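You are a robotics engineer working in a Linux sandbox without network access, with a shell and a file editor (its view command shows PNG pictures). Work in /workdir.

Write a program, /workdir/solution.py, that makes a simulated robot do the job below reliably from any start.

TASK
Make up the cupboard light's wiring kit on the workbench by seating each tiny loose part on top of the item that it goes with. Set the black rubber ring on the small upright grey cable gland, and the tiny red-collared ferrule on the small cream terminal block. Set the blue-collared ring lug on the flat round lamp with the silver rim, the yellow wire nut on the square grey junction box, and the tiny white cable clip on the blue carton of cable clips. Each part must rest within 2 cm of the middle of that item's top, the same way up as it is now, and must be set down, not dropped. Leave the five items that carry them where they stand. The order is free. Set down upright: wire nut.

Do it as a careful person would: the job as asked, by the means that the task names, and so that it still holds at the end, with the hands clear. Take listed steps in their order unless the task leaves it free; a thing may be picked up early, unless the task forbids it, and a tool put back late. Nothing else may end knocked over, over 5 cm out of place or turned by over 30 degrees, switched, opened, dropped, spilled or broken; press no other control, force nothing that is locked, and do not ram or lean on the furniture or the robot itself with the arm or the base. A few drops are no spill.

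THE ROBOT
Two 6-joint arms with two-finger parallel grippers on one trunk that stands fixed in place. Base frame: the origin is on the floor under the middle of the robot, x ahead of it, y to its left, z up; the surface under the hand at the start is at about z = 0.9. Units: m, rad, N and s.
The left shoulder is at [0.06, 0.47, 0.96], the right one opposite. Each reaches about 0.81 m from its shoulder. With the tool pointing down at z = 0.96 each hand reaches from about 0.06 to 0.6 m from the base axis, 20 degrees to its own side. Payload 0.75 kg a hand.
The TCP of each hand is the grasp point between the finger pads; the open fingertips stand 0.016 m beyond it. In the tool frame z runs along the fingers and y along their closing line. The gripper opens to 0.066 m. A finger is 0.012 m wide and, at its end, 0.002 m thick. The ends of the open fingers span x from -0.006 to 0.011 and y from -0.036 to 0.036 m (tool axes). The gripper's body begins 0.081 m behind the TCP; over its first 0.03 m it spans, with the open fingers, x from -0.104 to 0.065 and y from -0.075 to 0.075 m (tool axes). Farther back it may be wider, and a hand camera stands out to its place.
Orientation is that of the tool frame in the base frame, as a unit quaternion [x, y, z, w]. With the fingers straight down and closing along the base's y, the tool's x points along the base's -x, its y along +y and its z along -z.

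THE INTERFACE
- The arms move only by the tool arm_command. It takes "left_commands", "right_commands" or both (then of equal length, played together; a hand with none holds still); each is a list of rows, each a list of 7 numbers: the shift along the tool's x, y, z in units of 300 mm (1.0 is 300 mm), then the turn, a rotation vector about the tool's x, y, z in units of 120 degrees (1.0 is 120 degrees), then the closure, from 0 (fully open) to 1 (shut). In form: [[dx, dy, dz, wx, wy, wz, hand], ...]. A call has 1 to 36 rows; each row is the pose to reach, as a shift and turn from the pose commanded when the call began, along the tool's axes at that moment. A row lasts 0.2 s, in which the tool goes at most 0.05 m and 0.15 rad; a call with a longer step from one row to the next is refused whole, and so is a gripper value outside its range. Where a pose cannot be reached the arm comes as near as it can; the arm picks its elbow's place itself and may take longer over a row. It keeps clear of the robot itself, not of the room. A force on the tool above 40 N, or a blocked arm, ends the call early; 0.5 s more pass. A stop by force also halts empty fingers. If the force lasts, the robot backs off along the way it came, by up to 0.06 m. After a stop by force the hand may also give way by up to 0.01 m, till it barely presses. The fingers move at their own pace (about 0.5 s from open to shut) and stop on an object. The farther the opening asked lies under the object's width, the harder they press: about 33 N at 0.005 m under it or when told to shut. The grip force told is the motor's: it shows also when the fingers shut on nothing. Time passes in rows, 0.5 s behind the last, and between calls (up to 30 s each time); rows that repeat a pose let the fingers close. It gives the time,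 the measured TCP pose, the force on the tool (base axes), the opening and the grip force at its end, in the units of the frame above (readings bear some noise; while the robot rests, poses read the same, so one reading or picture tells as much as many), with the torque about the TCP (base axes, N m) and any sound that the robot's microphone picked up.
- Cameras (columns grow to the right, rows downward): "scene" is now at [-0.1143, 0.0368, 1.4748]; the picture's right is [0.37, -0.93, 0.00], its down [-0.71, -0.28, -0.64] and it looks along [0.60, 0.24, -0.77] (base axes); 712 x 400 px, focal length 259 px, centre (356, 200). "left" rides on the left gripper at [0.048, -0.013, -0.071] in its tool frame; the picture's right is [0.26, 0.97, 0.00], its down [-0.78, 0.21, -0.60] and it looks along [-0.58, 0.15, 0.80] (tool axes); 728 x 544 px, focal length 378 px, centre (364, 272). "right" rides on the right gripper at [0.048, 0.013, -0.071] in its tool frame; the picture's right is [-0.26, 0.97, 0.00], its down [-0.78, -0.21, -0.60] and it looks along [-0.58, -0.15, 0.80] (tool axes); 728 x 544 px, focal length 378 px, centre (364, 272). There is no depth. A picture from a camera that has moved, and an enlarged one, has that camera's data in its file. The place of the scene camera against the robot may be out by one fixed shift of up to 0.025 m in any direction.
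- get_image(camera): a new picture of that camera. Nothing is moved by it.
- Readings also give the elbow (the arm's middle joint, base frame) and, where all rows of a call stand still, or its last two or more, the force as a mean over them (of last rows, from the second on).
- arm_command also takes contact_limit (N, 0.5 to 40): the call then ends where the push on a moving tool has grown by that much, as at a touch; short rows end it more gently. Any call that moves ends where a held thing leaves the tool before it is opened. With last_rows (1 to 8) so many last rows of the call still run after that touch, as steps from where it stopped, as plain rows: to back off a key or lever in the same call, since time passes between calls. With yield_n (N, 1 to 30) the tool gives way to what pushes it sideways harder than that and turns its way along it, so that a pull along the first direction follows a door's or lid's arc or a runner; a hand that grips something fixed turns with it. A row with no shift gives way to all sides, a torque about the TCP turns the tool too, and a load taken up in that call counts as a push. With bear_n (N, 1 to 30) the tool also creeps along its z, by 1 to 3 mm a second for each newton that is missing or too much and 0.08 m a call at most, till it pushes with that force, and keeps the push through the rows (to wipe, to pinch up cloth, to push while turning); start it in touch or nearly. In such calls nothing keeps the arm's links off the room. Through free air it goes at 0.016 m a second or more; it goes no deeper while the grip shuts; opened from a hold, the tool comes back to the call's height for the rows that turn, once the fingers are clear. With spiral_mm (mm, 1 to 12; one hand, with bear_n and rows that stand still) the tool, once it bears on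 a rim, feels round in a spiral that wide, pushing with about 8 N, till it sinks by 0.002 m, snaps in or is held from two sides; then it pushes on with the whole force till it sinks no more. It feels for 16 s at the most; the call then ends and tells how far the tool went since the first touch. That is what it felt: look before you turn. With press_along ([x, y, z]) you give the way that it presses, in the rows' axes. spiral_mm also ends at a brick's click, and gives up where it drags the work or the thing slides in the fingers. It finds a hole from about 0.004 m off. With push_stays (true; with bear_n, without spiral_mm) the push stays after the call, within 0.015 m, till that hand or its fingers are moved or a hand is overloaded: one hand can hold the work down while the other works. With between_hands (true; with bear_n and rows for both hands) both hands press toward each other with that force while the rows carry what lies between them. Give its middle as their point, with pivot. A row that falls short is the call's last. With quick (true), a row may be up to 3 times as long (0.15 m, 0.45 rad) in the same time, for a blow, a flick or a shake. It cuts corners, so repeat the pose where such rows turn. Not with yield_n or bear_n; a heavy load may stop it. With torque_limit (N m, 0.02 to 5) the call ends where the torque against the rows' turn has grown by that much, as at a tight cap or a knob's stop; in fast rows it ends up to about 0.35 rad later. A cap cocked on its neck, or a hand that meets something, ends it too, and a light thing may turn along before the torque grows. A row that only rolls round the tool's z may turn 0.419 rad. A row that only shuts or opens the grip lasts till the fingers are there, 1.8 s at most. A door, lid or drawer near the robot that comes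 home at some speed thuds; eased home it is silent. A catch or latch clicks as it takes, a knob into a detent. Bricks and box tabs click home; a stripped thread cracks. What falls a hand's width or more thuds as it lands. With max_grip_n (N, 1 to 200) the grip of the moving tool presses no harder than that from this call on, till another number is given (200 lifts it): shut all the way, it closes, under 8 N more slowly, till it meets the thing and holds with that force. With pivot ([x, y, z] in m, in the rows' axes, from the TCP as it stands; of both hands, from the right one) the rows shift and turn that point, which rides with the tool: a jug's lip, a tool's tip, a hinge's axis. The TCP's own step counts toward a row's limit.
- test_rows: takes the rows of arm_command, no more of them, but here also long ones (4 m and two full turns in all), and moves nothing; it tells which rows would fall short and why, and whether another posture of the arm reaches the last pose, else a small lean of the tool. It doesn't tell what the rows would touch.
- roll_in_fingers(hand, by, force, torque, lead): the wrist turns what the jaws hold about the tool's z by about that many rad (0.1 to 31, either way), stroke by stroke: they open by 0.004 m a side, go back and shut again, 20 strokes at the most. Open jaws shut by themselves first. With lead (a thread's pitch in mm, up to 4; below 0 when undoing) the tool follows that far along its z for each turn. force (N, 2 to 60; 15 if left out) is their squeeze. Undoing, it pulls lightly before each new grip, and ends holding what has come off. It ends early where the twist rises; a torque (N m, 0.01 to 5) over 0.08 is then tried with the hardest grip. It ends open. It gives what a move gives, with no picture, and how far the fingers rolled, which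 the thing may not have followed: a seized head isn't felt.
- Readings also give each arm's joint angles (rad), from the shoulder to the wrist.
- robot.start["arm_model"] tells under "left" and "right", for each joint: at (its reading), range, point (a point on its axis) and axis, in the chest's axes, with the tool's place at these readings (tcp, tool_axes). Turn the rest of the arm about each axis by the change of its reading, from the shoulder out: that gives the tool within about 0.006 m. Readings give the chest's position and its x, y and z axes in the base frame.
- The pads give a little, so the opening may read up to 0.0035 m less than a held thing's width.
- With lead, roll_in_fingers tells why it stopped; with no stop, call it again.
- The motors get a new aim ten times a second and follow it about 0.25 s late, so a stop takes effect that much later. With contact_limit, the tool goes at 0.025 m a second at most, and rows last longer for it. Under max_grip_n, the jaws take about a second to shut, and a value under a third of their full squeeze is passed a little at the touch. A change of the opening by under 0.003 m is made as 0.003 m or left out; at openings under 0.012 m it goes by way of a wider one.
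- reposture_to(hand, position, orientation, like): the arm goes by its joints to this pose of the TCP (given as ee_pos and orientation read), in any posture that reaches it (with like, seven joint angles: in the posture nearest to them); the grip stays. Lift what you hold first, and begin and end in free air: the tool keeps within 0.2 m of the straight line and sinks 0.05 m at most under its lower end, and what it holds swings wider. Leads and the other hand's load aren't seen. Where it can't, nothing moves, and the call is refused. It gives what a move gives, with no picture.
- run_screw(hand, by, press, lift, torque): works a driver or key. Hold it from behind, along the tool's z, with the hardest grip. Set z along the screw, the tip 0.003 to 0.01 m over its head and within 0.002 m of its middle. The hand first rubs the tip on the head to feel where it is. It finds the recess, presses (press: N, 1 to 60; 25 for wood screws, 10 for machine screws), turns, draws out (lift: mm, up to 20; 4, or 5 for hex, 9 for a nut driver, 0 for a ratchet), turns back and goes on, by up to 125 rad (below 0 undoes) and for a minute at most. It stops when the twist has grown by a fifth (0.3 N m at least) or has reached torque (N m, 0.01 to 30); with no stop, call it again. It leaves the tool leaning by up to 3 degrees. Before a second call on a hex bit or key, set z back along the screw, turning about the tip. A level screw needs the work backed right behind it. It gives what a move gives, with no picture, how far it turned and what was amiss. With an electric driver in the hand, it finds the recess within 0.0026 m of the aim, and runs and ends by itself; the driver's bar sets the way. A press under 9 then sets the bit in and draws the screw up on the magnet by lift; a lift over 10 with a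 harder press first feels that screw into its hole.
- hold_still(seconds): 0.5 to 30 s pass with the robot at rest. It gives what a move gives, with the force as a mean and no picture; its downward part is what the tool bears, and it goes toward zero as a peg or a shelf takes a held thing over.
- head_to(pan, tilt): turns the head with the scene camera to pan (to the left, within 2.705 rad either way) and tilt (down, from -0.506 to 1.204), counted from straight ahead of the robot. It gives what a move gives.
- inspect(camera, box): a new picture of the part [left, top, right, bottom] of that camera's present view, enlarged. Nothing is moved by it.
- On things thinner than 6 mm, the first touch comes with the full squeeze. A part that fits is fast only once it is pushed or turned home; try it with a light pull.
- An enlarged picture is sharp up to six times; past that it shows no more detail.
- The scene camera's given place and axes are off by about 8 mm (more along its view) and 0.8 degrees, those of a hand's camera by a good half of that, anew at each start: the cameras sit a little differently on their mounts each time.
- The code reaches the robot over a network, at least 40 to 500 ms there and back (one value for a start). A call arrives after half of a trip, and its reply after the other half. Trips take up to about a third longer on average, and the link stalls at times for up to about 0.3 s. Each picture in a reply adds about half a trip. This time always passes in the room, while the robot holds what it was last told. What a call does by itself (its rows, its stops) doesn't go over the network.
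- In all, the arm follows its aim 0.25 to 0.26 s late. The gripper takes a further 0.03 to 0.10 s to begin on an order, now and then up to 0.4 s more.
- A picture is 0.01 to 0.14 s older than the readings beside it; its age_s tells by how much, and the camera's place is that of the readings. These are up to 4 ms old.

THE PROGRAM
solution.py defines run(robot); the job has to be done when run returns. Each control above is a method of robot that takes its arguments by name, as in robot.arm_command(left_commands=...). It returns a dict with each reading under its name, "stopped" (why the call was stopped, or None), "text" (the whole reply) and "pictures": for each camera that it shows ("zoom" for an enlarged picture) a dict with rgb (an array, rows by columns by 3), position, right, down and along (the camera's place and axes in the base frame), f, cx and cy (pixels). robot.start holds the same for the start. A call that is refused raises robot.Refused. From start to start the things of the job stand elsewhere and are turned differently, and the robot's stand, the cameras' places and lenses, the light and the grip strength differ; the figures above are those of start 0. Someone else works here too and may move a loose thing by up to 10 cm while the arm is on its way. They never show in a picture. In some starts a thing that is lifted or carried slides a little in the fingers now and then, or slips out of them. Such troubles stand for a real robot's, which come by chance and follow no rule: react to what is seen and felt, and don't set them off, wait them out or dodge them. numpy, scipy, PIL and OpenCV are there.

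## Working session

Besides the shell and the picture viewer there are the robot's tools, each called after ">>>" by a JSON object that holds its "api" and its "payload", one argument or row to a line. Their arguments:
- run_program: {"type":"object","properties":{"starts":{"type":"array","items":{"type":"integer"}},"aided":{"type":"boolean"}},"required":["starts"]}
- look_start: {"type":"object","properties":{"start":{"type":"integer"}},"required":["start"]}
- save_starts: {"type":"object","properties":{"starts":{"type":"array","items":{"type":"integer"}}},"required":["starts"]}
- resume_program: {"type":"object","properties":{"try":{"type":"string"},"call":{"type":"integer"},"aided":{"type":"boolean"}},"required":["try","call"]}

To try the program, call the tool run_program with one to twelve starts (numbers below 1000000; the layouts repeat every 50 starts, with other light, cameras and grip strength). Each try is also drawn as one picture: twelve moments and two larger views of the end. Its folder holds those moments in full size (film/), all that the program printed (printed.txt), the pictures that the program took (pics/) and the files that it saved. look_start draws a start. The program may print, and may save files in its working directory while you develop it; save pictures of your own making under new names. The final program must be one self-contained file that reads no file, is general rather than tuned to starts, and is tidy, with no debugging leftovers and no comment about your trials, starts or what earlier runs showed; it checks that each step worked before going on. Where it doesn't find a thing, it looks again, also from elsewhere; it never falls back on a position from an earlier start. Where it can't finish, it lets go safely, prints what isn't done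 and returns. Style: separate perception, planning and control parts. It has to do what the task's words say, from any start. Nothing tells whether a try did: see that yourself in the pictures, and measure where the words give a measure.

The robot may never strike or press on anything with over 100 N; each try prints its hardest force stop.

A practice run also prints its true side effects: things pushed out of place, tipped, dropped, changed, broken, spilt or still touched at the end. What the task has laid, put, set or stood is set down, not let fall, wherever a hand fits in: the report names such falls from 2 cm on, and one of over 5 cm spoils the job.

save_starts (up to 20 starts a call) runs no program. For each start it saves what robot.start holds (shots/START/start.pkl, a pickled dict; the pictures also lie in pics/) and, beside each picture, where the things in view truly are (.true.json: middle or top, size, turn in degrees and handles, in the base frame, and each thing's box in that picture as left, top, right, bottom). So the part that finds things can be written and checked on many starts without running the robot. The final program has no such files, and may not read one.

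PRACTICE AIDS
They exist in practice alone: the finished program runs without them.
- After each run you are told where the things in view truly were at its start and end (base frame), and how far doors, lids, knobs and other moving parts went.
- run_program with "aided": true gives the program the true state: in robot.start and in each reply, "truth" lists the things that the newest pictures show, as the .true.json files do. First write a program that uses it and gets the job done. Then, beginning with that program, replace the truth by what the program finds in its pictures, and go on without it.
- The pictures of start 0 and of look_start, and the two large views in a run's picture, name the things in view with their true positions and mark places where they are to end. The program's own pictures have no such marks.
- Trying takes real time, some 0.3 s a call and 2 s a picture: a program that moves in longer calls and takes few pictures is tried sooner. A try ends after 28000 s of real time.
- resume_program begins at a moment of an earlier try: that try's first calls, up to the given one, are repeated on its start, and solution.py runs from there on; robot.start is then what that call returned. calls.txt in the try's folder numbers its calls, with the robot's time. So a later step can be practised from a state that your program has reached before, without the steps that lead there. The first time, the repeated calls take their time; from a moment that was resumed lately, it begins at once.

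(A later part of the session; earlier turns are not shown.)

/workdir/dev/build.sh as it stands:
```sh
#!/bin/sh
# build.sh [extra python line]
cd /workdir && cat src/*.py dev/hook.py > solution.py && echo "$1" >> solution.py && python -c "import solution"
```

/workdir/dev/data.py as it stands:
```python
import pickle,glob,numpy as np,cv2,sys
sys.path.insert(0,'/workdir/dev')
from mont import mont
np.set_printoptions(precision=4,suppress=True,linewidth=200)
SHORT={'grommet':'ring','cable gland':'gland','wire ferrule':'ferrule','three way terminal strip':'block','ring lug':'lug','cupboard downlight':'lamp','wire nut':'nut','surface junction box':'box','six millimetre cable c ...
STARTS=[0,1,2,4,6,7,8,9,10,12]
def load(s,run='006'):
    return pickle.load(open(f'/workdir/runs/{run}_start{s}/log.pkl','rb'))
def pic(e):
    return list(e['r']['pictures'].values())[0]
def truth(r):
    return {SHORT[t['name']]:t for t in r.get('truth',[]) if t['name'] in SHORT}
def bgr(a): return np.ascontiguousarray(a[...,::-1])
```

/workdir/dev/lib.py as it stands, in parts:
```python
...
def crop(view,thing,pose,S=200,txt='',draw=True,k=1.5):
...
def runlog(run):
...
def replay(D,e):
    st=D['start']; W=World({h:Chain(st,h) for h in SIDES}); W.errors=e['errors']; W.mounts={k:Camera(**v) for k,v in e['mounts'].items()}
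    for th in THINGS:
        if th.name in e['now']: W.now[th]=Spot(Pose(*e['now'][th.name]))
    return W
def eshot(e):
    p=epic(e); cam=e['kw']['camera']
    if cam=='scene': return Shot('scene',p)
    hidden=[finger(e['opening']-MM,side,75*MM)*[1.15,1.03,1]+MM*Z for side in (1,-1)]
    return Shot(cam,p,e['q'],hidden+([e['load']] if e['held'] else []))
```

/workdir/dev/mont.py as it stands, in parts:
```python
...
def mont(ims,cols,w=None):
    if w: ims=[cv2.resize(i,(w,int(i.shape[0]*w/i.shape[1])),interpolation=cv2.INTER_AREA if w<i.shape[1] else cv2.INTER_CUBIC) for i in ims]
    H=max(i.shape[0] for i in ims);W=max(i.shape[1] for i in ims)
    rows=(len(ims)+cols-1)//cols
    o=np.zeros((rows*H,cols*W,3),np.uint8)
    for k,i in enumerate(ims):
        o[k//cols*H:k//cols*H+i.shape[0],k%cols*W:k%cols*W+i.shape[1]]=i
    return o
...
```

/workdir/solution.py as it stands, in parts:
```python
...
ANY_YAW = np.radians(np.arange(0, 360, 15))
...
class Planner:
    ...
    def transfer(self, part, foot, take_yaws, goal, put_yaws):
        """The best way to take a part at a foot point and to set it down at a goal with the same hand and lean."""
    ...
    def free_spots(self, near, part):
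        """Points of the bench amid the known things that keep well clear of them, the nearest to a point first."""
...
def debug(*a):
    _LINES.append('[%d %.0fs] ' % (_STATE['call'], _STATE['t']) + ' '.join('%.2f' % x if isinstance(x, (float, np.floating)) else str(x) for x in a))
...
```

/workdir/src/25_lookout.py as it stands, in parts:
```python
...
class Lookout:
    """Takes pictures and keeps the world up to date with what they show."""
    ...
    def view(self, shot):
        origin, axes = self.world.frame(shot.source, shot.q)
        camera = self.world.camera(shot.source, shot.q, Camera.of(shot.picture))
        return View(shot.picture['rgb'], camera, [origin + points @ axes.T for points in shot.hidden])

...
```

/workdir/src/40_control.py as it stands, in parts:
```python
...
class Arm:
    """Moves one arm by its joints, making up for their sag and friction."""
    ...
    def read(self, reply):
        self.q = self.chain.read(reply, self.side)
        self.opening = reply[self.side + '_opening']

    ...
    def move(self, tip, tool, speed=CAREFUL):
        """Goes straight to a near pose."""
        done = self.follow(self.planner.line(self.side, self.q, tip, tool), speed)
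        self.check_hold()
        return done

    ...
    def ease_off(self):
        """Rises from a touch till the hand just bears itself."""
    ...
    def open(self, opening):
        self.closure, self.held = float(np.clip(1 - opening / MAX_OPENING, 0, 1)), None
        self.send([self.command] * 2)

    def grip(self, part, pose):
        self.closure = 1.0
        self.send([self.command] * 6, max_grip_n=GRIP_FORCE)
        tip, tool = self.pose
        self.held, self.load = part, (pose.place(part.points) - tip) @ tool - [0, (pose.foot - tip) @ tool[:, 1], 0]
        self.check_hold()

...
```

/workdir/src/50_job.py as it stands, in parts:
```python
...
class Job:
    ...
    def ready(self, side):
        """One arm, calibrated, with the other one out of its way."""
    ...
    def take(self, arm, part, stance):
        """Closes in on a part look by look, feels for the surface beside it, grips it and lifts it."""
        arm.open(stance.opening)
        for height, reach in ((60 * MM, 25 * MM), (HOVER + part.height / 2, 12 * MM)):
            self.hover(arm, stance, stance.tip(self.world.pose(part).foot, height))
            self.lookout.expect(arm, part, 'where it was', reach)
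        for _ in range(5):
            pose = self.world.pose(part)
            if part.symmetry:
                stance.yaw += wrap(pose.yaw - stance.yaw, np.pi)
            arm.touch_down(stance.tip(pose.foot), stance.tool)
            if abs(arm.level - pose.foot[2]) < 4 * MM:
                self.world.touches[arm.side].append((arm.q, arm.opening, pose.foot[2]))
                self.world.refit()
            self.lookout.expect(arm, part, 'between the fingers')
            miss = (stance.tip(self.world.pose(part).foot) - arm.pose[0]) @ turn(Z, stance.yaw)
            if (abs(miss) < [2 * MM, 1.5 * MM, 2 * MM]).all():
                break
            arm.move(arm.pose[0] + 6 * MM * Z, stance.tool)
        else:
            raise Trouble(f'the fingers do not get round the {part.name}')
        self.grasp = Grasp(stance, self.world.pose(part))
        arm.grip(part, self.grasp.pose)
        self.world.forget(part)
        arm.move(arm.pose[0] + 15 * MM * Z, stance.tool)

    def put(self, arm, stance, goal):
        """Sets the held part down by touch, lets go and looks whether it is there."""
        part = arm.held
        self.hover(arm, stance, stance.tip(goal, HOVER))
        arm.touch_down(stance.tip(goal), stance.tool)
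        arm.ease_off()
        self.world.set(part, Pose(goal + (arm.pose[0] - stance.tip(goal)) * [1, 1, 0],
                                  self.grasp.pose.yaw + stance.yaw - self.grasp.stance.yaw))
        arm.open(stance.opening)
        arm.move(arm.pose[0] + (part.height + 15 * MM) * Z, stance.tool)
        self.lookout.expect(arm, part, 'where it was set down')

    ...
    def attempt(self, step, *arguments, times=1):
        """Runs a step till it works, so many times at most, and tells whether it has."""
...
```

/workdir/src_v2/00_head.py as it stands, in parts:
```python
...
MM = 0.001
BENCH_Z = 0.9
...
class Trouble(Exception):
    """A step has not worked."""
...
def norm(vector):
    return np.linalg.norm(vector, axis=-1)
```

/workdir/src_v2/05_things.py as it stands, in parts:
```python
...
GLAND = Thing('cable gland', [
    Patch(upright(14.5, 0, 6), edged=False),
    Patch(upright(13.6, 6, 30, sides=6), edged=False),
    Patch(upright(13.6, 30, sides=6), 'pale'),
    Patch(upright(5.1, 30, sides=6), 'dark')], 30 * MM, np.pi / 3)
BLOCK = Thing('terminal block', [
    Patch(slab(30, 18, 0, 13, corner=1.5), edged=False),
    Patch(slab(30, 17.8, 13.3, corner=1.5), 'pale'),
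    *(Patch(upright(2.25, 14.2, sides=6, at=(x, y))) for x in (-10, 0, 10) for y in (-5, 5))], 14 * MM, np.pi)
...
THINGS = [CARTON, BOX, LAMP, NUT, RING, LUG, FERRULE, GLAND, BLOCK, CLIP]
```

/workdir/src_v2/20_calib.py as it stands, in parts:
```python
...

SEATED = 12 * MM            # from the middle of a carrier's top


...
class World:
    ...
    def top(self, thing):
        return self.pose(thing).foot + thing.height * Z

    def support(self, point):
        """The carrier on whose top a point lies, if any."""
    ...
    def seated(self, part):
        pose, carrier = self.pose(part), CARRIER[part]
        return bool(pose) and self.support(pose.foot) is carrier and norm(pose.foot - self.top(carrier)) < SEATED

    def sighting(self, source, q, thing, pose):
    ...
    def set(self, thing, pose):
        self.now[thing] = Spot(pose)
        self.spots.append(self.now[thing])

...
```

```bash
cd /workdir; cp -r src src_v3
python - <<'E'
import re
p='src/40_control.py'; s=open(p).read()
s=s.replace('''    def grip(self, part, pose):''','''    def release(self, opening):
        """Lets go while the hand still rests on the surface, so that the part has no way to fall."""
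        self.open(self.held.width + 6.5 * MM)
        self.ease_off()
        self.open(opening)

    def grip(self, part, pose):''')
open(p,'w').write(s)
p='src/50_job.py'; s=open(p).read()
s=s.replace('''        arm.ease_off()
        self.world.set(part''','''        self.world.set(part''').replace('''        arm.open(stance.opening)
        arm.move(arm.pose[0] + (part.height''','''        arm.release(stance.opening)
        arm.move(arm.pose[0] + (part.height''')
open(p,'w').write(s)
p='src/20_calib.py'; s=open(p).read()
s=s.replace('''SEATED = 12 * MM            # from the middle''','''SEATED = 15 * MM            # from the middle''')
open(p,'w').write(s)
E
python - <<'E'
import sys; sys.path.insert(0,'/workdir')
exec(open('/workdir/src/00_head.py').read()+open('/workdir/src/05_things.py').read())
for t in THINGS: print(t.name, round(t.radius*1000,1))
E
cat > dev/stress.py <<'E'

# ---- stress test: one part to and fro
_RNG = np.random.default_rng(int(_time.time()))
def print(*a): debug('PRINT', *a)
def _release(s, opening):
    v = _RNG.choice(_VARIANTS); debug('VARIANT', v); w = s.held.width
    if v == 'ease': s.ease_off()
    if v in ('two', 'three'): s.open(w + 6.5 * MM)
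    if v == 'three': s.ease_off()
    s.open(opening)
Arm.release = _release
def _stress(s):
    global LEANS
    s.attempt(s.survey, times=3)
    ALL = LEANS
    def away(part):
        global LEANS
        pose = s.world.pose(part)
        spots = s.planner.free_spots(np.zeros(3), part)
        raised = pose.foot[2] > BENCH_Z
        for _ in range(40):
            spot = spots[_RNG.integers(len(spots))]
            if abs(spot[1] - pose.foot[1]) > 0.25 or spot[0] < 0.3 or spot[0] > 0.48: continue
            yaws = [pose.yaw, pose.yaw + np.pi] if part.symmetry else ANY_YAW
            LEANS = ALL if raised else np.radians([_RNG.choice(_LEANS)])
            try: move = s.planner.transfer(part, pose.foot, yaws, spot, _RNG.choice(ANY_YAW, 3))
            finally: LEANS = ALL
            if move.cost < 2.2: break
        else: raise Trouble('no spot')
        if s.world.support(pose.foot) in (BLOCK, GLAND): move.take.opening = part.width + 6.5 * MM
        debug('AWAY', part.name, round(move.cost, 2), *['%s%d q%.1f' % (t.side[0], round(np.degrees(t.lean)), t.q[2]) for t in (move.take, move.put)])
        arm = s.ready(move.take.side); s.take(arm, part, move.take); s.put(arm, move.put, spot)
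    fails = 0
    for i in range(_CYCLES):
        part = _PARTS[(i // 2) % len(_PARTS)]
        up = part in s.world.now and s.world.pose(part).foot[2] > BENCH_Z
        if s.attempt(away if up or (part in s.world.now and _RNG.random() < _BENCH) else s.seat, part): fails = 0
        else:
            fails += 1
            s.attempt(s.clear_hands, times=3); s.attempt(s.survey, times=3)
            if fails >= 3: break
    _bi.print('cycles', i + 1)
Job.work = _stress
E
sh dev/build.sh "$(cat dev/stress.py)
_VARIANTS=['plain','two','three']; _CYCLES=70; _PARTS=[FERRULE]; _BENCH=0.4; _LEANS=[18,-18,25,-25,32,-32,39,-39]"; tail -3 solution.py; ls runs | tail -5
```

```text
carton of clips 59.6
junction box 54.3
lamp 34.0
wire nut 6.1
rubber ring 10.8
ring lug 19.0
ferrule 19.5
cable gland 14.5
terminal block 16.9
cable clip 7.4
    _bi.print('cycles', i + 1)
Job.work = _stress
_VARIANTS=['plain','two','three']; _CYCLES=70; _PARTS=[FERRULE]; _BENCH=0.4; _LEANS=[18,-18,25,-25,32,-32,39,-39]
013_start30017
013_start400019
014_start105
014_start1063
014_start60
```

```bash
cd /workdir
python - <<'E'
p='src/20_calib.py'; s=open(p).read()
s=s.replace('''SEATED = 15 * MM            # from the middle of a carrier's top''','''SEATED = 12 * MM            # from the middle of a carrier's top
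SMALL_TOP = 17 * MM         # all of a top with this radius is near enough to its middle''')
s=s.replace('''        return bool(pose) and self.support(pose.foot) is carrier and norm(pose.foot - self.top(carrier)) < SEATED
''','''        if pose is None or self.support(pose.foot) is not carrier:
            return False
        return carrier.radius < SMALL_TOP or norm(pose.foot - self.top(carrier)) < SEATED
''')
open(p,'w').write(s)
E
sh dev/build.sh "$(cat dev/stress.py)
_VARIANTS=['plain','two','three']; _CYCLES=70; _PARTS=[FERRULE]; _BENCH=0.4; _LEANS=[18,-18,25,-25,32,-32,39,-39]"
```

```text
(no output)
```

>>> {"api": "run_program", "payload": {
  "starts": [2001,2052,2103,2157],
  "aided": true
}}

```text
start 2001: the program ran to its end; ended at 4112 s after 1843 calls; force stops 3, the hardest at 40 N; side effects: wire ferrule4 tipped; way terminal strip1 was pushed out of place; picture: runs/015_start2001/film.png
truly, at the start (base frame, m): wire nut middle [0.353, -0.036, 0.911], turned -71.0 degrees; surface junction box middle [0.478, -0.27, 0.92], turned 113.0 degrees; ring lug middle [0.343, -0.136, 0.903], turned -12.0 degrees; cupboard downlight middle [0.457, -0.028, 0.906], turned -100.0 degrees; three way terminal strip middle [0.368, 0.057, 0.907], turned 142.0 degrees; grommet middle [0.273, 0.03, 0.903], turned 29.0 degrees; cable gland middle [0.437, 0.144, 0.915], turned 173.0 degrees; six millimetre cable clip middle [0.293, 0.285, 0.904], turned 164.0 degrees; cable clip box middle [0.444, 0.37, 0.927], turned 79.0 degrees; front panel dowel middle [0.584, 0.272, 0.931], slid to 0.0 (shut 0.0, open 0.01); hinge plate screw middle [0.637, -0.132, 0.928], turned to 0.0 degrees (shut 0.0, open 1080.0); middle panel dowel middle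 [0.664, 0.274, 0.931], slid to 0.0 (shut 0.0, open 0.01); misplaced screw middle [0.669, 0.079, 0.917], turned to 1080.0 degrees (shut 0.0, open 1080.0); cabinet side panel middle [0.7, 0.05, 0.913], turned -88.0 degrees
truly, at the end (base frame, m): wire nut middle [0.353, -0.036, 0.911], turned -71.0 degrees; surface junction box middle [0.478, -0.27, 0.92], turned 113.0 degrees; ring lug middle [0.343, -0.136, 0.903], turned -12.0 degrees; cupboard downlight middle [0.457, -0.028, 0.906], turned -100.0 degrees; wire ferrule middle [0.331, 0.139, 0.903], turned 31.0 degrees; three way terminal strip middle [0.42, 0.019, 0.907], turned 141.0 degrees; grommet middle [0.273, 0.03, 0.903], turned 29.0 degrees; cable clip box middle [0.444, 0.37, 0.927], turned 79.0 degrees; press-in hinge middle [0.364, -0.753, 0.912], turned -10.0 degrees; glue block middle [0.59, -0.62, 0.915], turned -76.0 degrees; press-in hinge middle [0.334, -0.904, 0.912], turned 6.0 degrees; cabinet side panel middle [0.7, 0.05, 0.913], turned -88.0 degrees; plinth strip middle [0.6, -0.42, 0.908], turned -88.0 degrees; hinge plate screw middle [0.637, -0.132, 0.928], turned to 0.0 degrees (shut 0.0, open 1080.0)
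truly, parts that move: front panel dowel slides from 0 (shut) to 10 (open) mm: 0 at the start, 0 to 0 on the way, 0 at the end; hinge plate screw turns from 0 (shut) to 1080 (open) degrees: 0 at the start, 0 to 0 on the way, 0 at the end; middle panel dowel slides from 0 (shut) to 10 (open) mm: 0 at the start, 0 to 0 on the way, 0 at the end; misplaced screw turns from 0 (shut) to 1080 (open) degrees: 1080 at the start, 1080 to 1080 on the way, 1080 at the end; moisture meter power button slides from 0 (shut) to 2 (open) mm: -0 at the start, -0 to -0 on the way, -0 at the end; distance meter power button slides from 0 (shut) to 2 (open) mm: -0 at the start, -0 to -0 on the way, -0 at the end; measure button slides from 0 (shut) to 2 (open) mm: -0 at the start, -0 to -0 on the way, -0 at the end; back runner screw turns from 0 (shut) to 1080 (open) degrees: 0 at the start, 0 to 0 on the way, 0 at the end
cycles 70

start 2052: the program ran to its end; ended at 3662 s after 1927 calls; force stops 52, the hardest at 40 N; side effects: wire ferrule4 tipped; way terminal strip1 was pushed out of place; picture: runs/015_start2052/film.png
truly, at the start (base frame, m): wire nut middle [0.362, -0.239, 0.911], turned -151.0 degrees; surface junction box middle [0.463, -0.233, 0.92], turned 175.0 degrees; ring lug middle [0.417, 0.017, 0.903], turned 132.0 degrees; cupboard downlight middle [0.528, -0.12, 0.906], turned -83.0 degrees; wire ferrule middle [0.437, 0.07, 0.903], turned 123.0 degrees; three way terminal strip middle [0.527, 0.055, 0.907], turned 45.0 degrees; grommet middle [0.535, 0.166, 0.903], turned -72.0 degrees; cable gland middle [0.53, 0.227, 0.915], turned -20.0 degrees; six millimetre cable clip middle [0.462, 0.13, 0.904], turned 79.0 degrees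; cable clip box middle [0.522, 0.414, 0.927], turned 24.0 degrees; hinge plate screw middle [0.687, -0.081, 0.928], turned to 0.0 degrees (shut 0.0, open 1080.0)
truly, at the end (base frame, m): wire nut middle [0.362, -0.239, 0.911], turned -151.0 degrees; surface junction box middle [0.463, -0.233, 0.92], turned 175.0 degrees; cupboard downlight middle [0.528, -0.12, 0.906], turned -83.0 degrees; wire ferrule middle [0.586, -0.002, 0.917], turned -45.0 degrees; three way terminal strip middle [0.587, -0.004, 0.907], turned 58.0 degrees; cable gland middle [0.53, 0.227, 0.915], turned -20.0 degrees; cable clip box middle [0.522, 0.414, 0.927], turned 24.0 degrees; press-in hinge middle [0.414, -0.703, 0.912], turned -10.0 degrees; moisture meter middle [0.427, 0.752, 0.913], turned -78.0 degrees; measure button middle [0.423, 0.84, 0.931], slid to -0.0 (shut 0.0, open 0.002); press-in hinge middle [0.384, -0.854, 0.912], turned 6.0 degrees; distance meter middle [0.42, 0.84, 0.914], turned -96.0 degrees; glue block middle [0.64, -0.57, 0.915], turned -76.0 degrees; rubber mallet middle [0.395, 1.011, 0.927], turned -87.0 degrees; bar handle middle [0.45, -0.95, 0.905], turned -20.0 degrees; oak worktop offcut middle [0.69, 0.54, 0.914], turned -88.0 degrees
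truly, parts that move: hinge plate screw turns from 0 (shut) to 1080 (open) degrees: 0 at the start, 0 to 0 on the way, 0 at the end; front panel dowel slides from 0 (shut) to 10 (open) mm: 0 at the start, 0 to 0 on the way, 0 at the end; middle panel dowel slides from 0 (shut) to 10 (open) mm: 0 at the start, 0 to 0 on the way, 0 at the end; measure button slides from 0 (shut) to 2 (open) mm: -0 at the start, -0 to -0 on the way, -0 at the end; misplaced screw turns from 0 (shut) to 1080 (open) degrees: 1080 at the start, 1080 to 1080 on the way, 1080 at the end; cam lock turns from 0 (shut) to 180 (open) degrees: 0 at the start, 0 to 0 on the way, 0 at the end; back runner screw turns from 0 (shut) to 1080 (open) degrees: 0 at the start, 0 to 0 on the way, 0 at the end; back runner screw thread slides from 0 (shut) to 9 (open) mm: 0 at the start, 0 to 0 on the way, 0 at the end
cycles 68

start 2103: the program ran to its end; ended at 1282 s after 735 calls; force stops 0; side effects: none; picture: runs/015_start2103/film.png
truly, at the start (base frame, m): wire nut middle [0.383, -0.297, 0.911], turned 111.0 degrees; surface junction box middle [0.472, -0.214, 0.92], turned 99.0 degrees; ring lug middle [0.385, -0.02, 0.903], turned 120.0 degrees; cupboard downlight middle [0.367, -0.091, 0.906], turned 75.0 degrees; wire ferrule middle [0.463, 0.011, 0.903], turned -69.0 degrees; three way terminal strip middle [0.383, 0.049, 0.907], turned 127.0 degrees; grommet middle [0.311, 0.053, 0.903], turned 56.0 degrees; cable gland middle [0.361, 0.104, 0.915], turned -39.0 degrees; six millimetre cable clip middle [0.282, 0.213, 0.904], turned -134.0 degrees; cable clip box middle [0.402, 0.314, 0.927], turned 75.0 degrees; front panel dowel middle [0.584, 0.272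, 0.931], slid to 0.0 (shut 0.0, open 0.01); hinge plate screw middle [0.637, -0.131, 0.928], turned to 0.0 degrees (shut 0.0, open 1080.0); misplaced screw middle [0.669, 0.079, 0.917], turned to 1080.0 degrees (shut 0.0, open 1080.0)
truly, at the end (base frame, m): wire nut middle [0.383, -0.297, 0.911], turned 111.0 degrees; surface junction box middle [0.472, -0.214, 0.92], turned 99.0 degrees; cupboard downlight middle [0.367, -0.091, 0.906], turned 75.0 degrees; wire ferrule middle [0.442, 0.09, 0.903], turned 135.0 degrees; three way terminal strip middle [0.404, 0.033, 0.907], turned 126.0 degrees; grommet middle [0.311, 0.053, 0.903], turned 56.0 degrees; cable gland middle [0.361, 0.104, 0.915], turned -39.0 degrees; cable clip box middle [0.402, 0.314, 0.927], turned 75.0 degrees; moisture meter middle [0.377, 0.702, 0.913], turned -78.0 degrees; press-in hinge middle [0.364, -0.753, 0.912], turned -10.0 degrees; distance meter power button middle [0.343, 0.793, 0.931], slid to -0.0 (shut 0.0, open 0.002); measure button middle [0.373, 0.79, 0.931], slid to -0.0 (shut 0.0, open 0.002); distance meter middle [0.37, 0.79, 0.914], turned -96.0 degrees; glue block middle [0.59, -0.62, 0.915], turned -76.0 degrees; press-in hinge middle [0.334, -0.904, 0.912], turned 6.0 degrees; rubber mallet middle [0.345, 0.961, 0.927], turned -87.0 degrees
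truly, parts that move: front panel dowel slides from 0 (shut) to 10 (open) mm: 0 at the start, 0 to 0 on the way, 0 at the end; hinge plate screw turns from 0 (shut) to 1080 (open) degrees: 0 at the start, 0 to 0 on the way, 0 at the end; misplaced screw turns from 0 (shut) to 1080 (open) degrees: 1080 at the start, 1080 to 1080 on the way, 1080 at the end; middle panel dowel slides from 0 (shut) to 10 (open) mm: 0 at the start, 0 to 0 on the way, 0 at the end; measure button slides from 0 (shut) to 2 (open) mm: -0 at the start, -0 to -0 on the way, -0 at the end; back runner screw turns from 0 (shut) to 1080 (open) degrees: 0 at the start, 0 to 0 on the way, 0 at the end; cam lock turns from 0 (shut) to 180 (open) degrees: 0 at the start, 0 to 0 on the way, 0 at the end; hinge plate screw thread slides from 0 (shut) to 9 (open) mm: 0 at the start, 0 to 0 on the way, 0 at the end
cycles 30

start 2157: the program ran to its end; ended at 2700 s after 1554 calls; force stops 0; side effects: wire ferrule4 tipped; way terminal strip1 was pushed out of place; picture: runs/015_start2157/film.png
truly, at the start (base frame, m): wire nut middle [0.309, -0.2, 0.911], turned -16.0 degrees; surface junction box middle [0.427, -0.18, 0.92], turned -162.0 degrees; ring lug middle [0.337, -0.139, 0.903], turned 178.0 degrees; cupboard downlight middle [0.369, -0.034, 0.906], turned -69.0 degrees; wire ferrule middle [0.466, -0.059, 0.903], turned 19.0 degrees; three way terminal strip middle [0.395, 0.065, 0.907], turned -152.0 degrees; grommet middle [0.314, 0.175, 0.903], turned -161.0 degrees; cable gland middle [0.48, 0.07, 0.915], turned 168.0 degrees; six millimetre cable clip middle [0.272, 0.215, 0.904], turned -166.0 degrees; cable clip box middle [0.438, 0.248, 0.927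], turned -89.0 degrees; front panel dowel middle [0.584, 0.272, 0.931], slid to 0.0 (shut 0.0, open 0.01); hinge plate screw middle [0.637, -0.131, 0.928], turned to 0.0 degrees (shut 0.0, open 1080.0)
truly, at the end (base frame, m): wire nut middle [0.309, -0.2, 0.911], turned -16.0 degrees; surface junction box middle [0.427, -0.18, 0.92], turned -162.0 degrees; ring lug middle [0.337, -0.139, 0.903], turned 178.0 degrees; cupboard downlight middle [0.369, -0.034, 0.906], turned -69.0 degrees; wire ferrule middle [0.469, 0.044, 0.917], turned -132.0 degrees; three way terminal strip middle [0.47, 0.041, 0.907], turned -157.0 degrees; grommet middle [0.314, 0.175, 0.903], turned -161.0 degrees; cable gland middle [0.48, 0.07, 0.915], turned 168.0 degrees; cable clip box middle [0.438, 0.248, 0.927], turned -89.0 degrees; moisture meter power button middle [0.346, 0.695, 0.929], slid to -0.0 (shut 0.0, open 0.002); moisture meter middle [0.377, 0.702, 0.913], turned -78.0 degrees; press-in hinge middle [0.364, -0.753, 0.912], turned -10.0 degrees; distance meter middle [0.37, 0.79, 0.914], turned -96.0 degrees; glue block middle [0.59, -0.62, 0.915], turned -76.0 degrees; press-in hinge middle [0.334, -0.904, 0.912], turned 6.0 degrees; plinth strip middle [0.6, -0.42, 0.908], turned -88.0 degrees
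truly, parts that move: front panel dowel slides from 0 (shut) to 10 (open) mm: 0 at the start, 0 to 0 on the way, 0 at the end; hinge plate screw turns from 0 (shut) to 1080 (open) degrees: 0 at the start, 0 to 0 on the way, 0 at the end; misplaced screw turns from 0 (shut) to 1080 (open) degrees: 1080 at the start, 1080 to 1080 on the way, 1080 at the end; middle panel dowel slides from 0 (shut) to 10 (open) mm: 0 at the start, 0 to 0 on the way, 0 at the end; moisture meter power button slides from 0 (shut) to 2 (open) mm: -0 at the start, -0 to -0 on the way, -0 at the end; back runner screw thread slides from 0 (shut) to 9 (open) mm: 0 at the start, 0 to 0 on the way, 0 at the end; distance meter power button slides from 0 (shut) to 2 (open) mm: -0 at the start, -0 to -0 on the way, -0 at the end; measure button slides from 0 (shut) to 2 (open) mm: -0 at the start, -0 to -0 on the way, -0 at the end
cycles 56
```

```bash
cd /workdir; python dev/t16.py '015_*' ferrule block 2>&1 | cut -c1-170 | head -90; grep -h STOP runs/015_*/debug.txt | cut -c1-150 | head -12
```

```text
start2001 60 PRINT Trouble: the ferrule is not between the fingers.
start2001 241 GRIP roll 35 G 5.50 T [ 0.3 -0.1  0.5] AWAY ferrule 0.01 l0 q1.1 l0 q1.9
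start2001 247 RELEASE roll 27 VARIANT plain PT [-0.3  0.1  0.3] AWAY ferrule 0.01 l0 q1.1 l0 q1.9
start2001 829 PRINT Trouble: the ferrule is not where it was.
start2001 1211 PRINT Trouble: the ferrule is not between the fingers.
start2001 1222 PRINT Trouble: the ferrule is not where it was.
start2001 1288 PRINT Trouble: the ferrule is not between the fingers.
start2001 1424 PRINT Trouble: no surface is felt.
start2001 1658 PRINT Trouble: the fingers do not get round the ferrule.
start2052 119 PRINT Trouble: the ferrule is not between the fingers.
start2052 203 PRINT Trouble: the ferrule is not between the fingers.
start2052 222 PRINT Trouble: the ferrule is not between the fingers.
start2052 293 PRINT Trouble: the ferrule is not between the fingers.
start2052 311 PRINT Trouble: the ferrule is not between the fingers.
start2052 414 PRINT Trouble: the ferrule is not between the fingers.
start2052 543 PRINT Trouble: the ferrule is not between the fingers.
start2052 1060 PRINT Trouble: the arm is blocked.
start2052 1093 PRINT Trouble: the ferrule is not where it was.
start2052 1296 GRIP roll 44 G 5.80 T [ 0.4 -2.   0.6] AWAY ferrule 1.54 l39 q0.8 l39 q2.1
start2052 1302 RELEASE roll 29 VARIANT two PT [ 1.2 -2.3  0.9] AWAY ferrule 1.54 l39 q0.8 l39 q2.1
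start2052 1667 PRINT Trouble: the arm is blocked.
start2052 1777 PRINT Trouble: the arm is blocked.
start2052 1910 PRINT Trouble: no spot.
start2052 1919 PRINT Trouble: no spot.
start2052 1923 PRINT Trouble: no spot.
start2103 61 PRINT Trouble: the ferrule is not where it was.
start2103 645 PRINT Trouble: the ferrule is not between the fingers.
start2103 694 PRINT Trouble: the ferrule is not between the fingers.
start2103 711 PRINT Trouble: the ferrule is not between the fingers.
start2103 728 PRINT Trouble: the ferrule is not between the fingers.
start2157 85 RELEASE roll 59 VARIANT two PT [-0.3  0.6  0.9] AWAY ferrule 0.10 l0 q1.0 l0 q1.1
start2157 728 PRINT Trouble: the ferrule is not in the fingers.
start2157 899 PRINT Trouble: the ferrule is not between the fingers.
start2157 1507 PRINT Trouble: the ferrule is not between the fingers.
start2157 1526 PRINT Trouble: the ferrule is not between the fingers.
start2157 1547 PRINT Trouble: the ferrule is not between the fingers.
('plain', False) 38 rolls 1 carrier shift mean 0.0 max 0.0 turn max 0.0 part shift mean 0.3 max 2.0
('plain', True) 29 rolls 0 carrier shift mean 0.6 max 5.4 turn max 1.0 part shift mean 1.0 max 6.7
('three', False) 36 rolls 0 carrier shift mean 0.0 max 0.0 turn max 0.0 part shift mean 0.2 max 1.4
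('three', True) 23 rolls 0 carrier shift mean 0.2 max 3.0 turn max 2.0 part shift mean 0.6 max 2.2
('two', False) 47 rolls 2 carrier shift mean 0.0 max 0.0 turn max 0.0 part shift mean 0.3 max 2.2
('two', True) 23 rolls 0 carrier shift mean 0.2 max 1.0 turn max 1.0 part shift mean 0.3 max 1.4
grips 197 rolls 2 opening [0.8 6.  6.2 6.2 6.5]
[1773 3953s] STOP stopped in row 7 (left hand): the force on the tool passed its limit at 40 N (the readings are from after the stop); the commanded p
[1775 3956s] STOP stopped in row 4 (left hand): the force on the tool passed its limit at 40 N (the readings are from after the stop); the commanded p
[1786 3980s] STOP stopped in row 4 (left hand): the force on the tool passed its limit at 40 N (the readings are from after the stop); the commanded p
[896 1616s] STOP stopped in row 3 (left hand): the force on the tool passed its limit at 40 N (the readings are from after the stop); the commanded po
[898 1618s] STOP stopped in row 3 (left hand): the force on the tool passed its limit at 40 N (the readings are from after the stop); the commanded po
[900 1620s] STOP stopped in row 4 (left hand): the force on the tool passed its limit at 40 N (the readings are from after the stop); the commanded po
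[1053 1917s] STOP stopped in row 6 (left hand): the force on the tool passed its limit at 40 N (the readings are from after the stop); the commanded p
[1055 1921s] STOP stopped in row 12 (left hand): the force on the tool passed its limit at 40 N (the readings are from after the stop); the commanded 
[1057 1923s] STOP stopped in row 4 (left hand): the force on the tool passed its limit at 40 N (the readings are from after the stop); the commanded p
[1059 1925s] STOP stopped in row 3 (left hand): the force on the tool passed its limit at 40 N (the readings are from after the stop); the commanded p
[1062 1930s] STOP stopped in row 4 (left hand): the force on the tool passed its limit at 40 N (the readings are from after the stop); the commanded p
[1401 2623s] STOP stopped in row 5 (left hand): the force on the tool passed its limit at 40 N (the readings are from after the stop); the commanded p
```

```bash
cd /workdir; show(){ awk -v a=$2 -v b=$3 '{c=substr($1,2)+0; if(c>=a&&c<=b) print}' runs/015_start$1/debug.txt | cut -c1-170; echo ---; }; show 2157 66 92; show 2157 712 760; show 2001 225 250; show 2001 1755 1790
```

```text
[75 142s] T [1.3 0.3 0.8]
[77 145s] G 6.20
[78 146s]     truth: ferrule 0.397 0.066 0.932 45 1
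[79 149s]     truth: ferrule 0.329 0.034 0.923 76 1
[80 151s]     truth: ferrule 0.331 0.035 0.909 76 1
[81 152s]     truth: ferrule 0.332 0.032 0.91 76 1
[82 154s]     truth: ferrule 0.33 0.034 0.908 76 1
[83 155s]     truth: ferrule 0.33 0.034 0.903 76 1
[85 158s] PT [-0.3  0.6  0.9]
[85 158s]     set ferrule [329.6  32.2 900. ]
[85 158s] VARIANT two
[86 160s]     truth: ferrule 0.328 0.035 0.903 76 60
[89 162s] PART ferrule 0.13 l0 q1.2 l0 q1.0
---
[719 1264s]     truth: ferrule 0.413 0.06 0.917 -163 60; block 0.413 0.057 0.907 -153 0
[720 1265s] T [1.5 2.7 1.2]
[724 1271s]     truth: ferrule 0.415 0.062 0.917 -163 60; block 0.415 0.059 0.907 -153 0
[726 1274s] T [ 1.1 -0.   0.7]
[728 1278s]     truth: ferrule 0.422 0.063 0.917 -163 40; block 0.419 0.061 0.907 -157 0
[728 1278s] G 0.80
[728 1278s] PRINT Trouble: the ferrule is not in the fingers.
[729 1281s]     truth: ferrule 0.422 0.061 0.917 -163 60
[735 1292s]     set ferrule [422.5  56.5 914. ]
[735 1292s] survey unseen ['ferrule'] missing []
[735 1292s] AWAY ferrule 0.44 l0 q0.8 l0 q1.1
[749 1325s] T [ 0.6 -1.4 -0.2]
[751 1328s]     truth: block 0.421 0.059 0.907 -157 0
[751 1328s] G 6.20
[752 1330s]     truth: ferrule 0.422 0.06 0.932 -163 62
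[753 1333s]     truth: ferrule 0.432 0.113 0.923 -135 62
[754 1334s]     truth: ferrule 0.434 0.113 0.908 -134 63
[755 1336s]     truth: ferrule 0.435 0.11 0.911 -134 62
[756 1337s]     truth: ferrule 0.432 0.112 0.908 -135 63
[757 1338s]     truth: ferrule 0.434 0.112 0.913 -135 62
[758 1341s]     truth: ferrule 0.433 0.112 0.903 -134 62
[760 1344s] PT [-0.5  1.6  0.4]
[760 1344s]     set ferrule [433.4 109.4 900. ]
[760 1344s] VARIANT three
---
[226 452s] PT [ 1.  -1.4  0.2]
[226 452s]     set ferrule [368.7  49.2 914. ]
[226 452s] VARIANT two
[230 457s] AWAY ferrule 0.01 l0 q1.1 l0 q1.9
[239 476s] T [ 0.3 -0.1  0.5]
[241 479s]     truth: ferrule 0.373 0.051 0.92 -38 35; block 0.374 0.045 0.907 141 0
[241 479s] G 5.50
[242 481s]     truth: ferrule 0.373 0.051 0.934 -39 35
[243 485s]     truth: ferrule 0.358 0.266 0.925 -29 35
[244 487s]     truth: ferrule 0.357 0.267 0.91 -29 35
[245 489s]     truth: ferrule 0.357 0.267 0.904 -29 33
[247 493s] PT [-0.3  0.1  0.3]
[247 493s]     set ferrule [354.8 265.4 900. ]
[247 493s] VARIANT plain
[248 494s]     truth: ferrule 0.357 0.265 0.903 -29 60
[250 496s] PART ferrule 0.01 l0 q1.9 l0 q1.1
---
[1756 3902s]     truth: ferrule 0.413 0.02 0.935 45 60
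[1757 3904s]     truth: ferrule 0.415 0.02 0.923 46 60
[1758 3906s]     truth: ferrule 0.415 0.02 0.917 45 60
[1760 3910s] PT [ 1.6  0.5 -0.1]
[1760 3910s]     set ferrule [410.3  18.8 914. ]
[1760 3910s] VARIANT two
[1764 3915s] AWAY ferrule 1.26 l18 q0.6 l18 q1.8
[1773 3953s] STOP stopped in row 7 (left hand): the force on the tool passed its limit at 40 N (the readings are from after the stop); the commanded pose is now the measu
[1775 3956s] STOP stopped in row 4 (left hand): the force on the tool passed its limit at 40 N (the readings are from after the stop); the commanded pose is now the measu
[1782 3969s] T [ 0.4 -1.2  0.2]
[1784 3976s] G 6.20
[1785 3978s]     truth: ferrule 0.417 0.02 0.931 45 61
[1786 3980s]     truth: ferrule 0.418 0.023 0.936 46 61
[1786 3980s] STOP stopped in row 4 (left hand): the force on the tool passed its limit at 40 N (the readings are from after the stop); the commanded pose is now the measu
[1788 3988s]     truth: ferrule 0.382 0.191 0.925 75 60
[1789 3990s]     truth: ferrule 0.38 0.19 0.908 75 61
[1790 3992s]     truth: ferrule 0.381 0.192 0.903 75 60
---
```

```bash
cd /workdir; cat dev/trace.py; for s in 2001 2052 2103 2157; do grep -E "AWAY|PART|RELAY|PRINT|^\[[0-9]+ [0-9]+s\] T " runs/015_start$s/debug.txt | grep -B2 "between the fingers" | grep -v "^--" | sed -E 's/^\[([0-9]+) [0-9]+s\]/\1/; s/Trouble: the ferrule is not between the fingers./NB/; s/ +/ /g' | tr '\n' '|' | sed 's/NB|/NB\n/g'; echo; done
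```

```text
# trace.py run first last
from lib import *
np.set_printoptions(precision=1, suppress=True, linewidth=200)
D=runlog(sys.argv[1]); a,b=int(sys.argv[2]),int(sys.argv[3])
ch={h:Chain(D['start'],h) for h in SIDES}
for e in D['log']:
    if a<=e['call']<=b:
        if e['name']=='follow':
            c=ch[e['side']]; print('    follow',e['side'],'target',c.pose(e['qt'])[0]*1000,'got',c.pose(e['q'])[0]*1000,'cmd',c.pose(e['c'])[0]*1000,'w',e['w'],'dq',(e['q']-e['qt'])*1000,e['done'])
        else:
            r=e['r']; s=''
            for h in SIDES:
                if h+'_ee_pos' in r and (len(sys.argv)<5 or sys.argv[4]==h[0]):
                    s+=' %s %s F%s op %.1f'%(h[0],ch[h].pose(ch[h].read(r,h))[0]*1000,np.array(r[h+'_contact_force']),r[h+'_opening']*1000)
            print(e['call'],e['name'],'%.1f'%r.get('t',0),s,r.get('stopped') or '')
50 AWAY ferrule 0.96 l32 q1.7 l32 q0.8|59 T [ 1.1 -2.1 1.3]|60 PRINT NB
1203 T [ 3.2 -1.5 0.9]|1210 T [ 2.5 -1.4 0.6]|1211 PRINT NB
1275 AWAY ferrule 2.15 l39 q1.6 l39 q0.6|1287 T [ 3.5 -1.1 0.4]|1288 PRINT NB

109 AWAY ferrule 0.54 l25 q0.9 l25 q1.7|118 T [ 1.5 -0.2 0. ]|119 PRINT NB
190 AWAY ferrule 1.56 l39 q1.2 l39 q0.8|202 T [-0.2 -1.4 1.1]|203 PRINT NB
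210 AWAY ferrule 1.09 l25 q0.8 l25 q1.1|221 T [1.9 0.5 0. ]|222 PRINT NB
283 PART ferrule 0.94 l32 q1.1 l32 q1.0|292 T [0.1 0. 0.5]|293 PRINT NB
300 AWAY ferrule 0.67 l25 q0.9 l25 q2.0|310 T [-1.5 0.5 0.6]|311 PRINT NB
402 AWAY ferrule 0.81 l32 q0.9 l32 q2.1|413 T [ 1.3 -0.1 0.5]|414 PRINT NB
537 T [ 2. -0.9 -0.1]|542 T [ 0.9 -1. 0. ]|543 PRINT NB

638 T [ 0.5 -3.4 0.2]|644 T [ 1.7 -2.3 0. ]|645 PRINT NB
682 AWAY ferrule 1.68 l39 q1.8 l39 q1.2|693 T [1.2 0. 0.8]|694 PRINT NB
701 AWAY ferrule 0.86 l32 q1.7 l32 q1.6|710 T [-0.8 -0.3 0.7]|711 PRINT NB
718 AWAY ferrule 0.21 l18 q1.4 l18 q2.0|727 T [-0.6 1.8 0.3]|728 PRINT NB

892 T [-2. -0.5 0.3]|898 T [-0.6 0.9 0.4]|899 PRINT NB
1500 T [3.3 0.5 0.8]|1506 T [3.7 2.4 0.3]|1507 PRINT NB
1514 AWAY ferrule 1.07 r32 q1.0 r32 q0.9|1525 T [ 2.7 -0.2 0.5]|1526 PRINT NB
1533 AWAY ferrule 0.94 r32 q1.0 r32 q1.1|1546 T [1.9 2.4 0.3]|1547 PRINT NB
```

```bash
cd /workdir/dev; export OMP_NUM_THREADS=1 OPENBLAS_NUM_THREADS=1; python trace.py 015_start2157 82 88 l | cut -c1-200; cat lib.py | head -40; cat show.py; ls ../runs/015_start2052/pics | head -5; ls ../runs/015_start2052/pics | wc -l
```

```text
82 arm_command 153.7  l [330.8  41.5 905.5] F[ 13.  -19.9  -0.6] op 6.2 
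    follow left target [332.   40.9 907.7] got [330.8  41.5 905.5] cmd [331.1  37.8 930.1] w [ 1. -1.  1.  1. -1.  1.] dq [  2.4  -3.4  13.3  -2.8 -10.3   2.6] True
83 arm_command 155.3  l [331.8  41.5 900.8] F[ 1.8 -4.5 12.8] op 6.2 
    follow left target [332.   40.9 898.7] got [331.8  41.5 900.8] cmd [333.5  41.4 899.2] w [-1.  1.  1.  1. -1. -1.] dq [-0.6 -5.2  2.   0.7  1.8 -2.1] True
84 arm_command 156.9  l [331.9  41.5 900.8] F[ 0.  -0.4 15.7] op 6.2 
    follow left target [332.   40.9 894.8] got [331.9  41.5 900.8] cmd [333.5  41.4 895.3] w [-1.  1.  1.  1. -1.  1.] dq [-0.7 -8.  -6.3  0.7 12.9  1.1] True
85 arm_command 158.4  l [331.7  41.5 901.6] F[-4.4  7.8 -1.9] op 6.2 
86 arm_command 159.6  l [331.8  41.4 901.8] F[-0.7 -0.7  1. ] op 13.3 
87 arm_command 160.7  l [331.8  41.3 901.8] F[-0.7  0.8 -0.3] op 25.4 
88 arm_command 162.5  l [332.3  42.4 922.6] F[ 0.5 -0.8 -9.4] op 25.4 
    follow left target [331.7  41.3 922.8] got [332.3  42.4 922.6] cmd [334.1  38.4 950.8] w [ 0. -1. -1. -1.  1. -1.] dq [-0.8 -3.9  7.3 -2.9 -4.8 -1.3] True
import glob,sys
sys.path.insert(0,'/workdir/dev')
from data import *
exec(''.join(open(f).read() for f in sorted(glob.glob('/workdir/src/*.py'))))
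def debug(*a): pass
def debug_find(*a): pass
TH=dict(ring=RING,ferrule=FERRULE,lug=LUG,nut=NUT,clip=CLIP,gland=GLAND,block=BLOCK,lamp=LAMP,box=BOX,carton=CARTON)
NM={v:k for k,v in TH.items()}
def tfoot(t): return np.array([*t['centre'][:2],t['foot_top_z'][0]])
def crop(view,thing,pose,S=200,txt='',draw=True,k=1.5):
    cam=view.camera; P=np.vstack([cam.project(pose.place(p.points)) for p in thing.patches])
    c=(P.min(0)+P.max(0))/2; h=max((P.max(0)-P.min(0)).max()/2*k,10); s=S/2/h
    M=np.array([[s,0,S/2-s*c[0]],[0,s,S/2-s*c[1]]])
    im=cv2.warpAffine(bgr(view.rgb),M,(S,S),flags=cv2.INTER_CUBIC)
    if draw:
        px,n,*_=edge_points(view,thing,pose)
        for u in (px-c)*s+S/2: cv2.circle(im,(int(u[0]*16),int(u[1]*16)),8,(0,255,0),-1,cv2.LINE_AA,4)
    cv2.putText(im,txt,(2,12),0,0.42,(255,255,255),1,cv2.LINE_AA)
    return im
def runlog(run):
    import os
    d=glob.glob(f'/workdir/runs/{run}')[0]; D=pickle.load(open(d+'/log.pkl','rb'))
    F=[f for f in sorted(glob.glob(d+'/pics/*.png'),key=lambda f:int(os.path.basename(f).split('_')[0])) if not os.path.basename(f).startswith('000')]
    P=[e for e in D['log'] if e['name'] in('get_image','inspect')]
    assert len(F)==len(P),(len(F),len(P))
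    for e,f in zip(P,F): e['file']=f
    D['pics']={e['call']:e for e in P}
    return D
def epic(e):
    p=dict(list(e['r']['pictures'].values())[0]); p['rgb']=bgr(cv2.imread(e['file'])); return p
def replay(D,e):
    st=D['start']; W=World({h:Chain(st,h) for h in SIDES}); W.errors=e['errors']; W.mounts={k:Camera(**v) for k,v in e['mounts'].items()}
    for th in THINGS:
        if th.name in e['now']: W.now[th]=Spot(Pose(*e['now'][th.name]))
    return W
def eshot(e):
    p=epic(e); cam=e['kw']['camera']
    if cam=='scene': return Shot('scene',p)
    hidden=[finger(e['opening']-MM,side,75*MM)*[1.15,1.03,1]+MM*Z for side in (1,-1)]
    return Shot(cam,p,e['q'],hidden+([e['load']] if e['held'] else []))
# show.py cols width run:call,call[:crop] ...
from lib import *
ims=[]
for a in sys.argv[3:]:
    run,calls,*c=a.split(':'); D=runlog(run)
    for k in calls.split(','):
        k=min(D['pics'],key=lambda x:abs(x-int(k)-0.1)); im=cv2.imread(D['pics'][k]['file'])
        if c and im.shape[0]==544: im=im[80:350,184:544]
        im=cv2.resize(im,(int(sys.argv[2]),im.shape[0]*int(sys.argv[2])//im.shape[1]),interpolation=cv2.INTER_CUBIC if c else cv2.INTER_AREA)
        cv2.putText(im,f'{run[-2:]}:{k}',(3,14),0,0.5,(0,255,0),1,cv2.LINE_AA); ims.append(im)
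cv2.imwrite('/workdir/pics/m.png',mont(ims,int(sys.argv[1])))
000_left.json
000_left.png
000_right.json
000_right.png
000_scene.json
730
```

```bash
cd /workdir/dev; export OMP_NUM_THREADS=1 OPENBLAS_NUM_THREADS=1; cat > t17.py <<'E'
# failed close looks: pictures and scores
from lib import *
import re
ims=[]
for d in sorted(glob.glob('/workdir/runs/'+sys.argv[1])):
    D=runlog(d.split('/')[-1])
    for l in open(d+'/debug.txt'):
        m=re.match(r'\[(\d+) \d+s\] PRINT Trouble: the (.*) is not '+sys.argv[2],l)
        if m:
            c=int(m[1]); e=D['pics'][c]; name=m[2]; th=[t for t in THINGS if t.name==name][0]
            f=[x[2] for x in D['finds'] if x[0]==c and x[1]==name]
            W=replay(D,e); v=Lookout(None,W).view(eshot(e))
            q,sh=(f[-1][0],f[-1][1]) if f else (-1,-1)
            ims.append(crop(v,th,W.pose(th),S=240,txt='%s:%d q%.2f s%.2f z%d'%(d[-3:],c,q,sh,W.pose(th).foot[2]*1000-900),k=2.2))
cv2.imwrite('/workdir/pics/m.png',mont(ims[:24],6))
E
python t17.py '015_*' between
```

```text
(no output)
```

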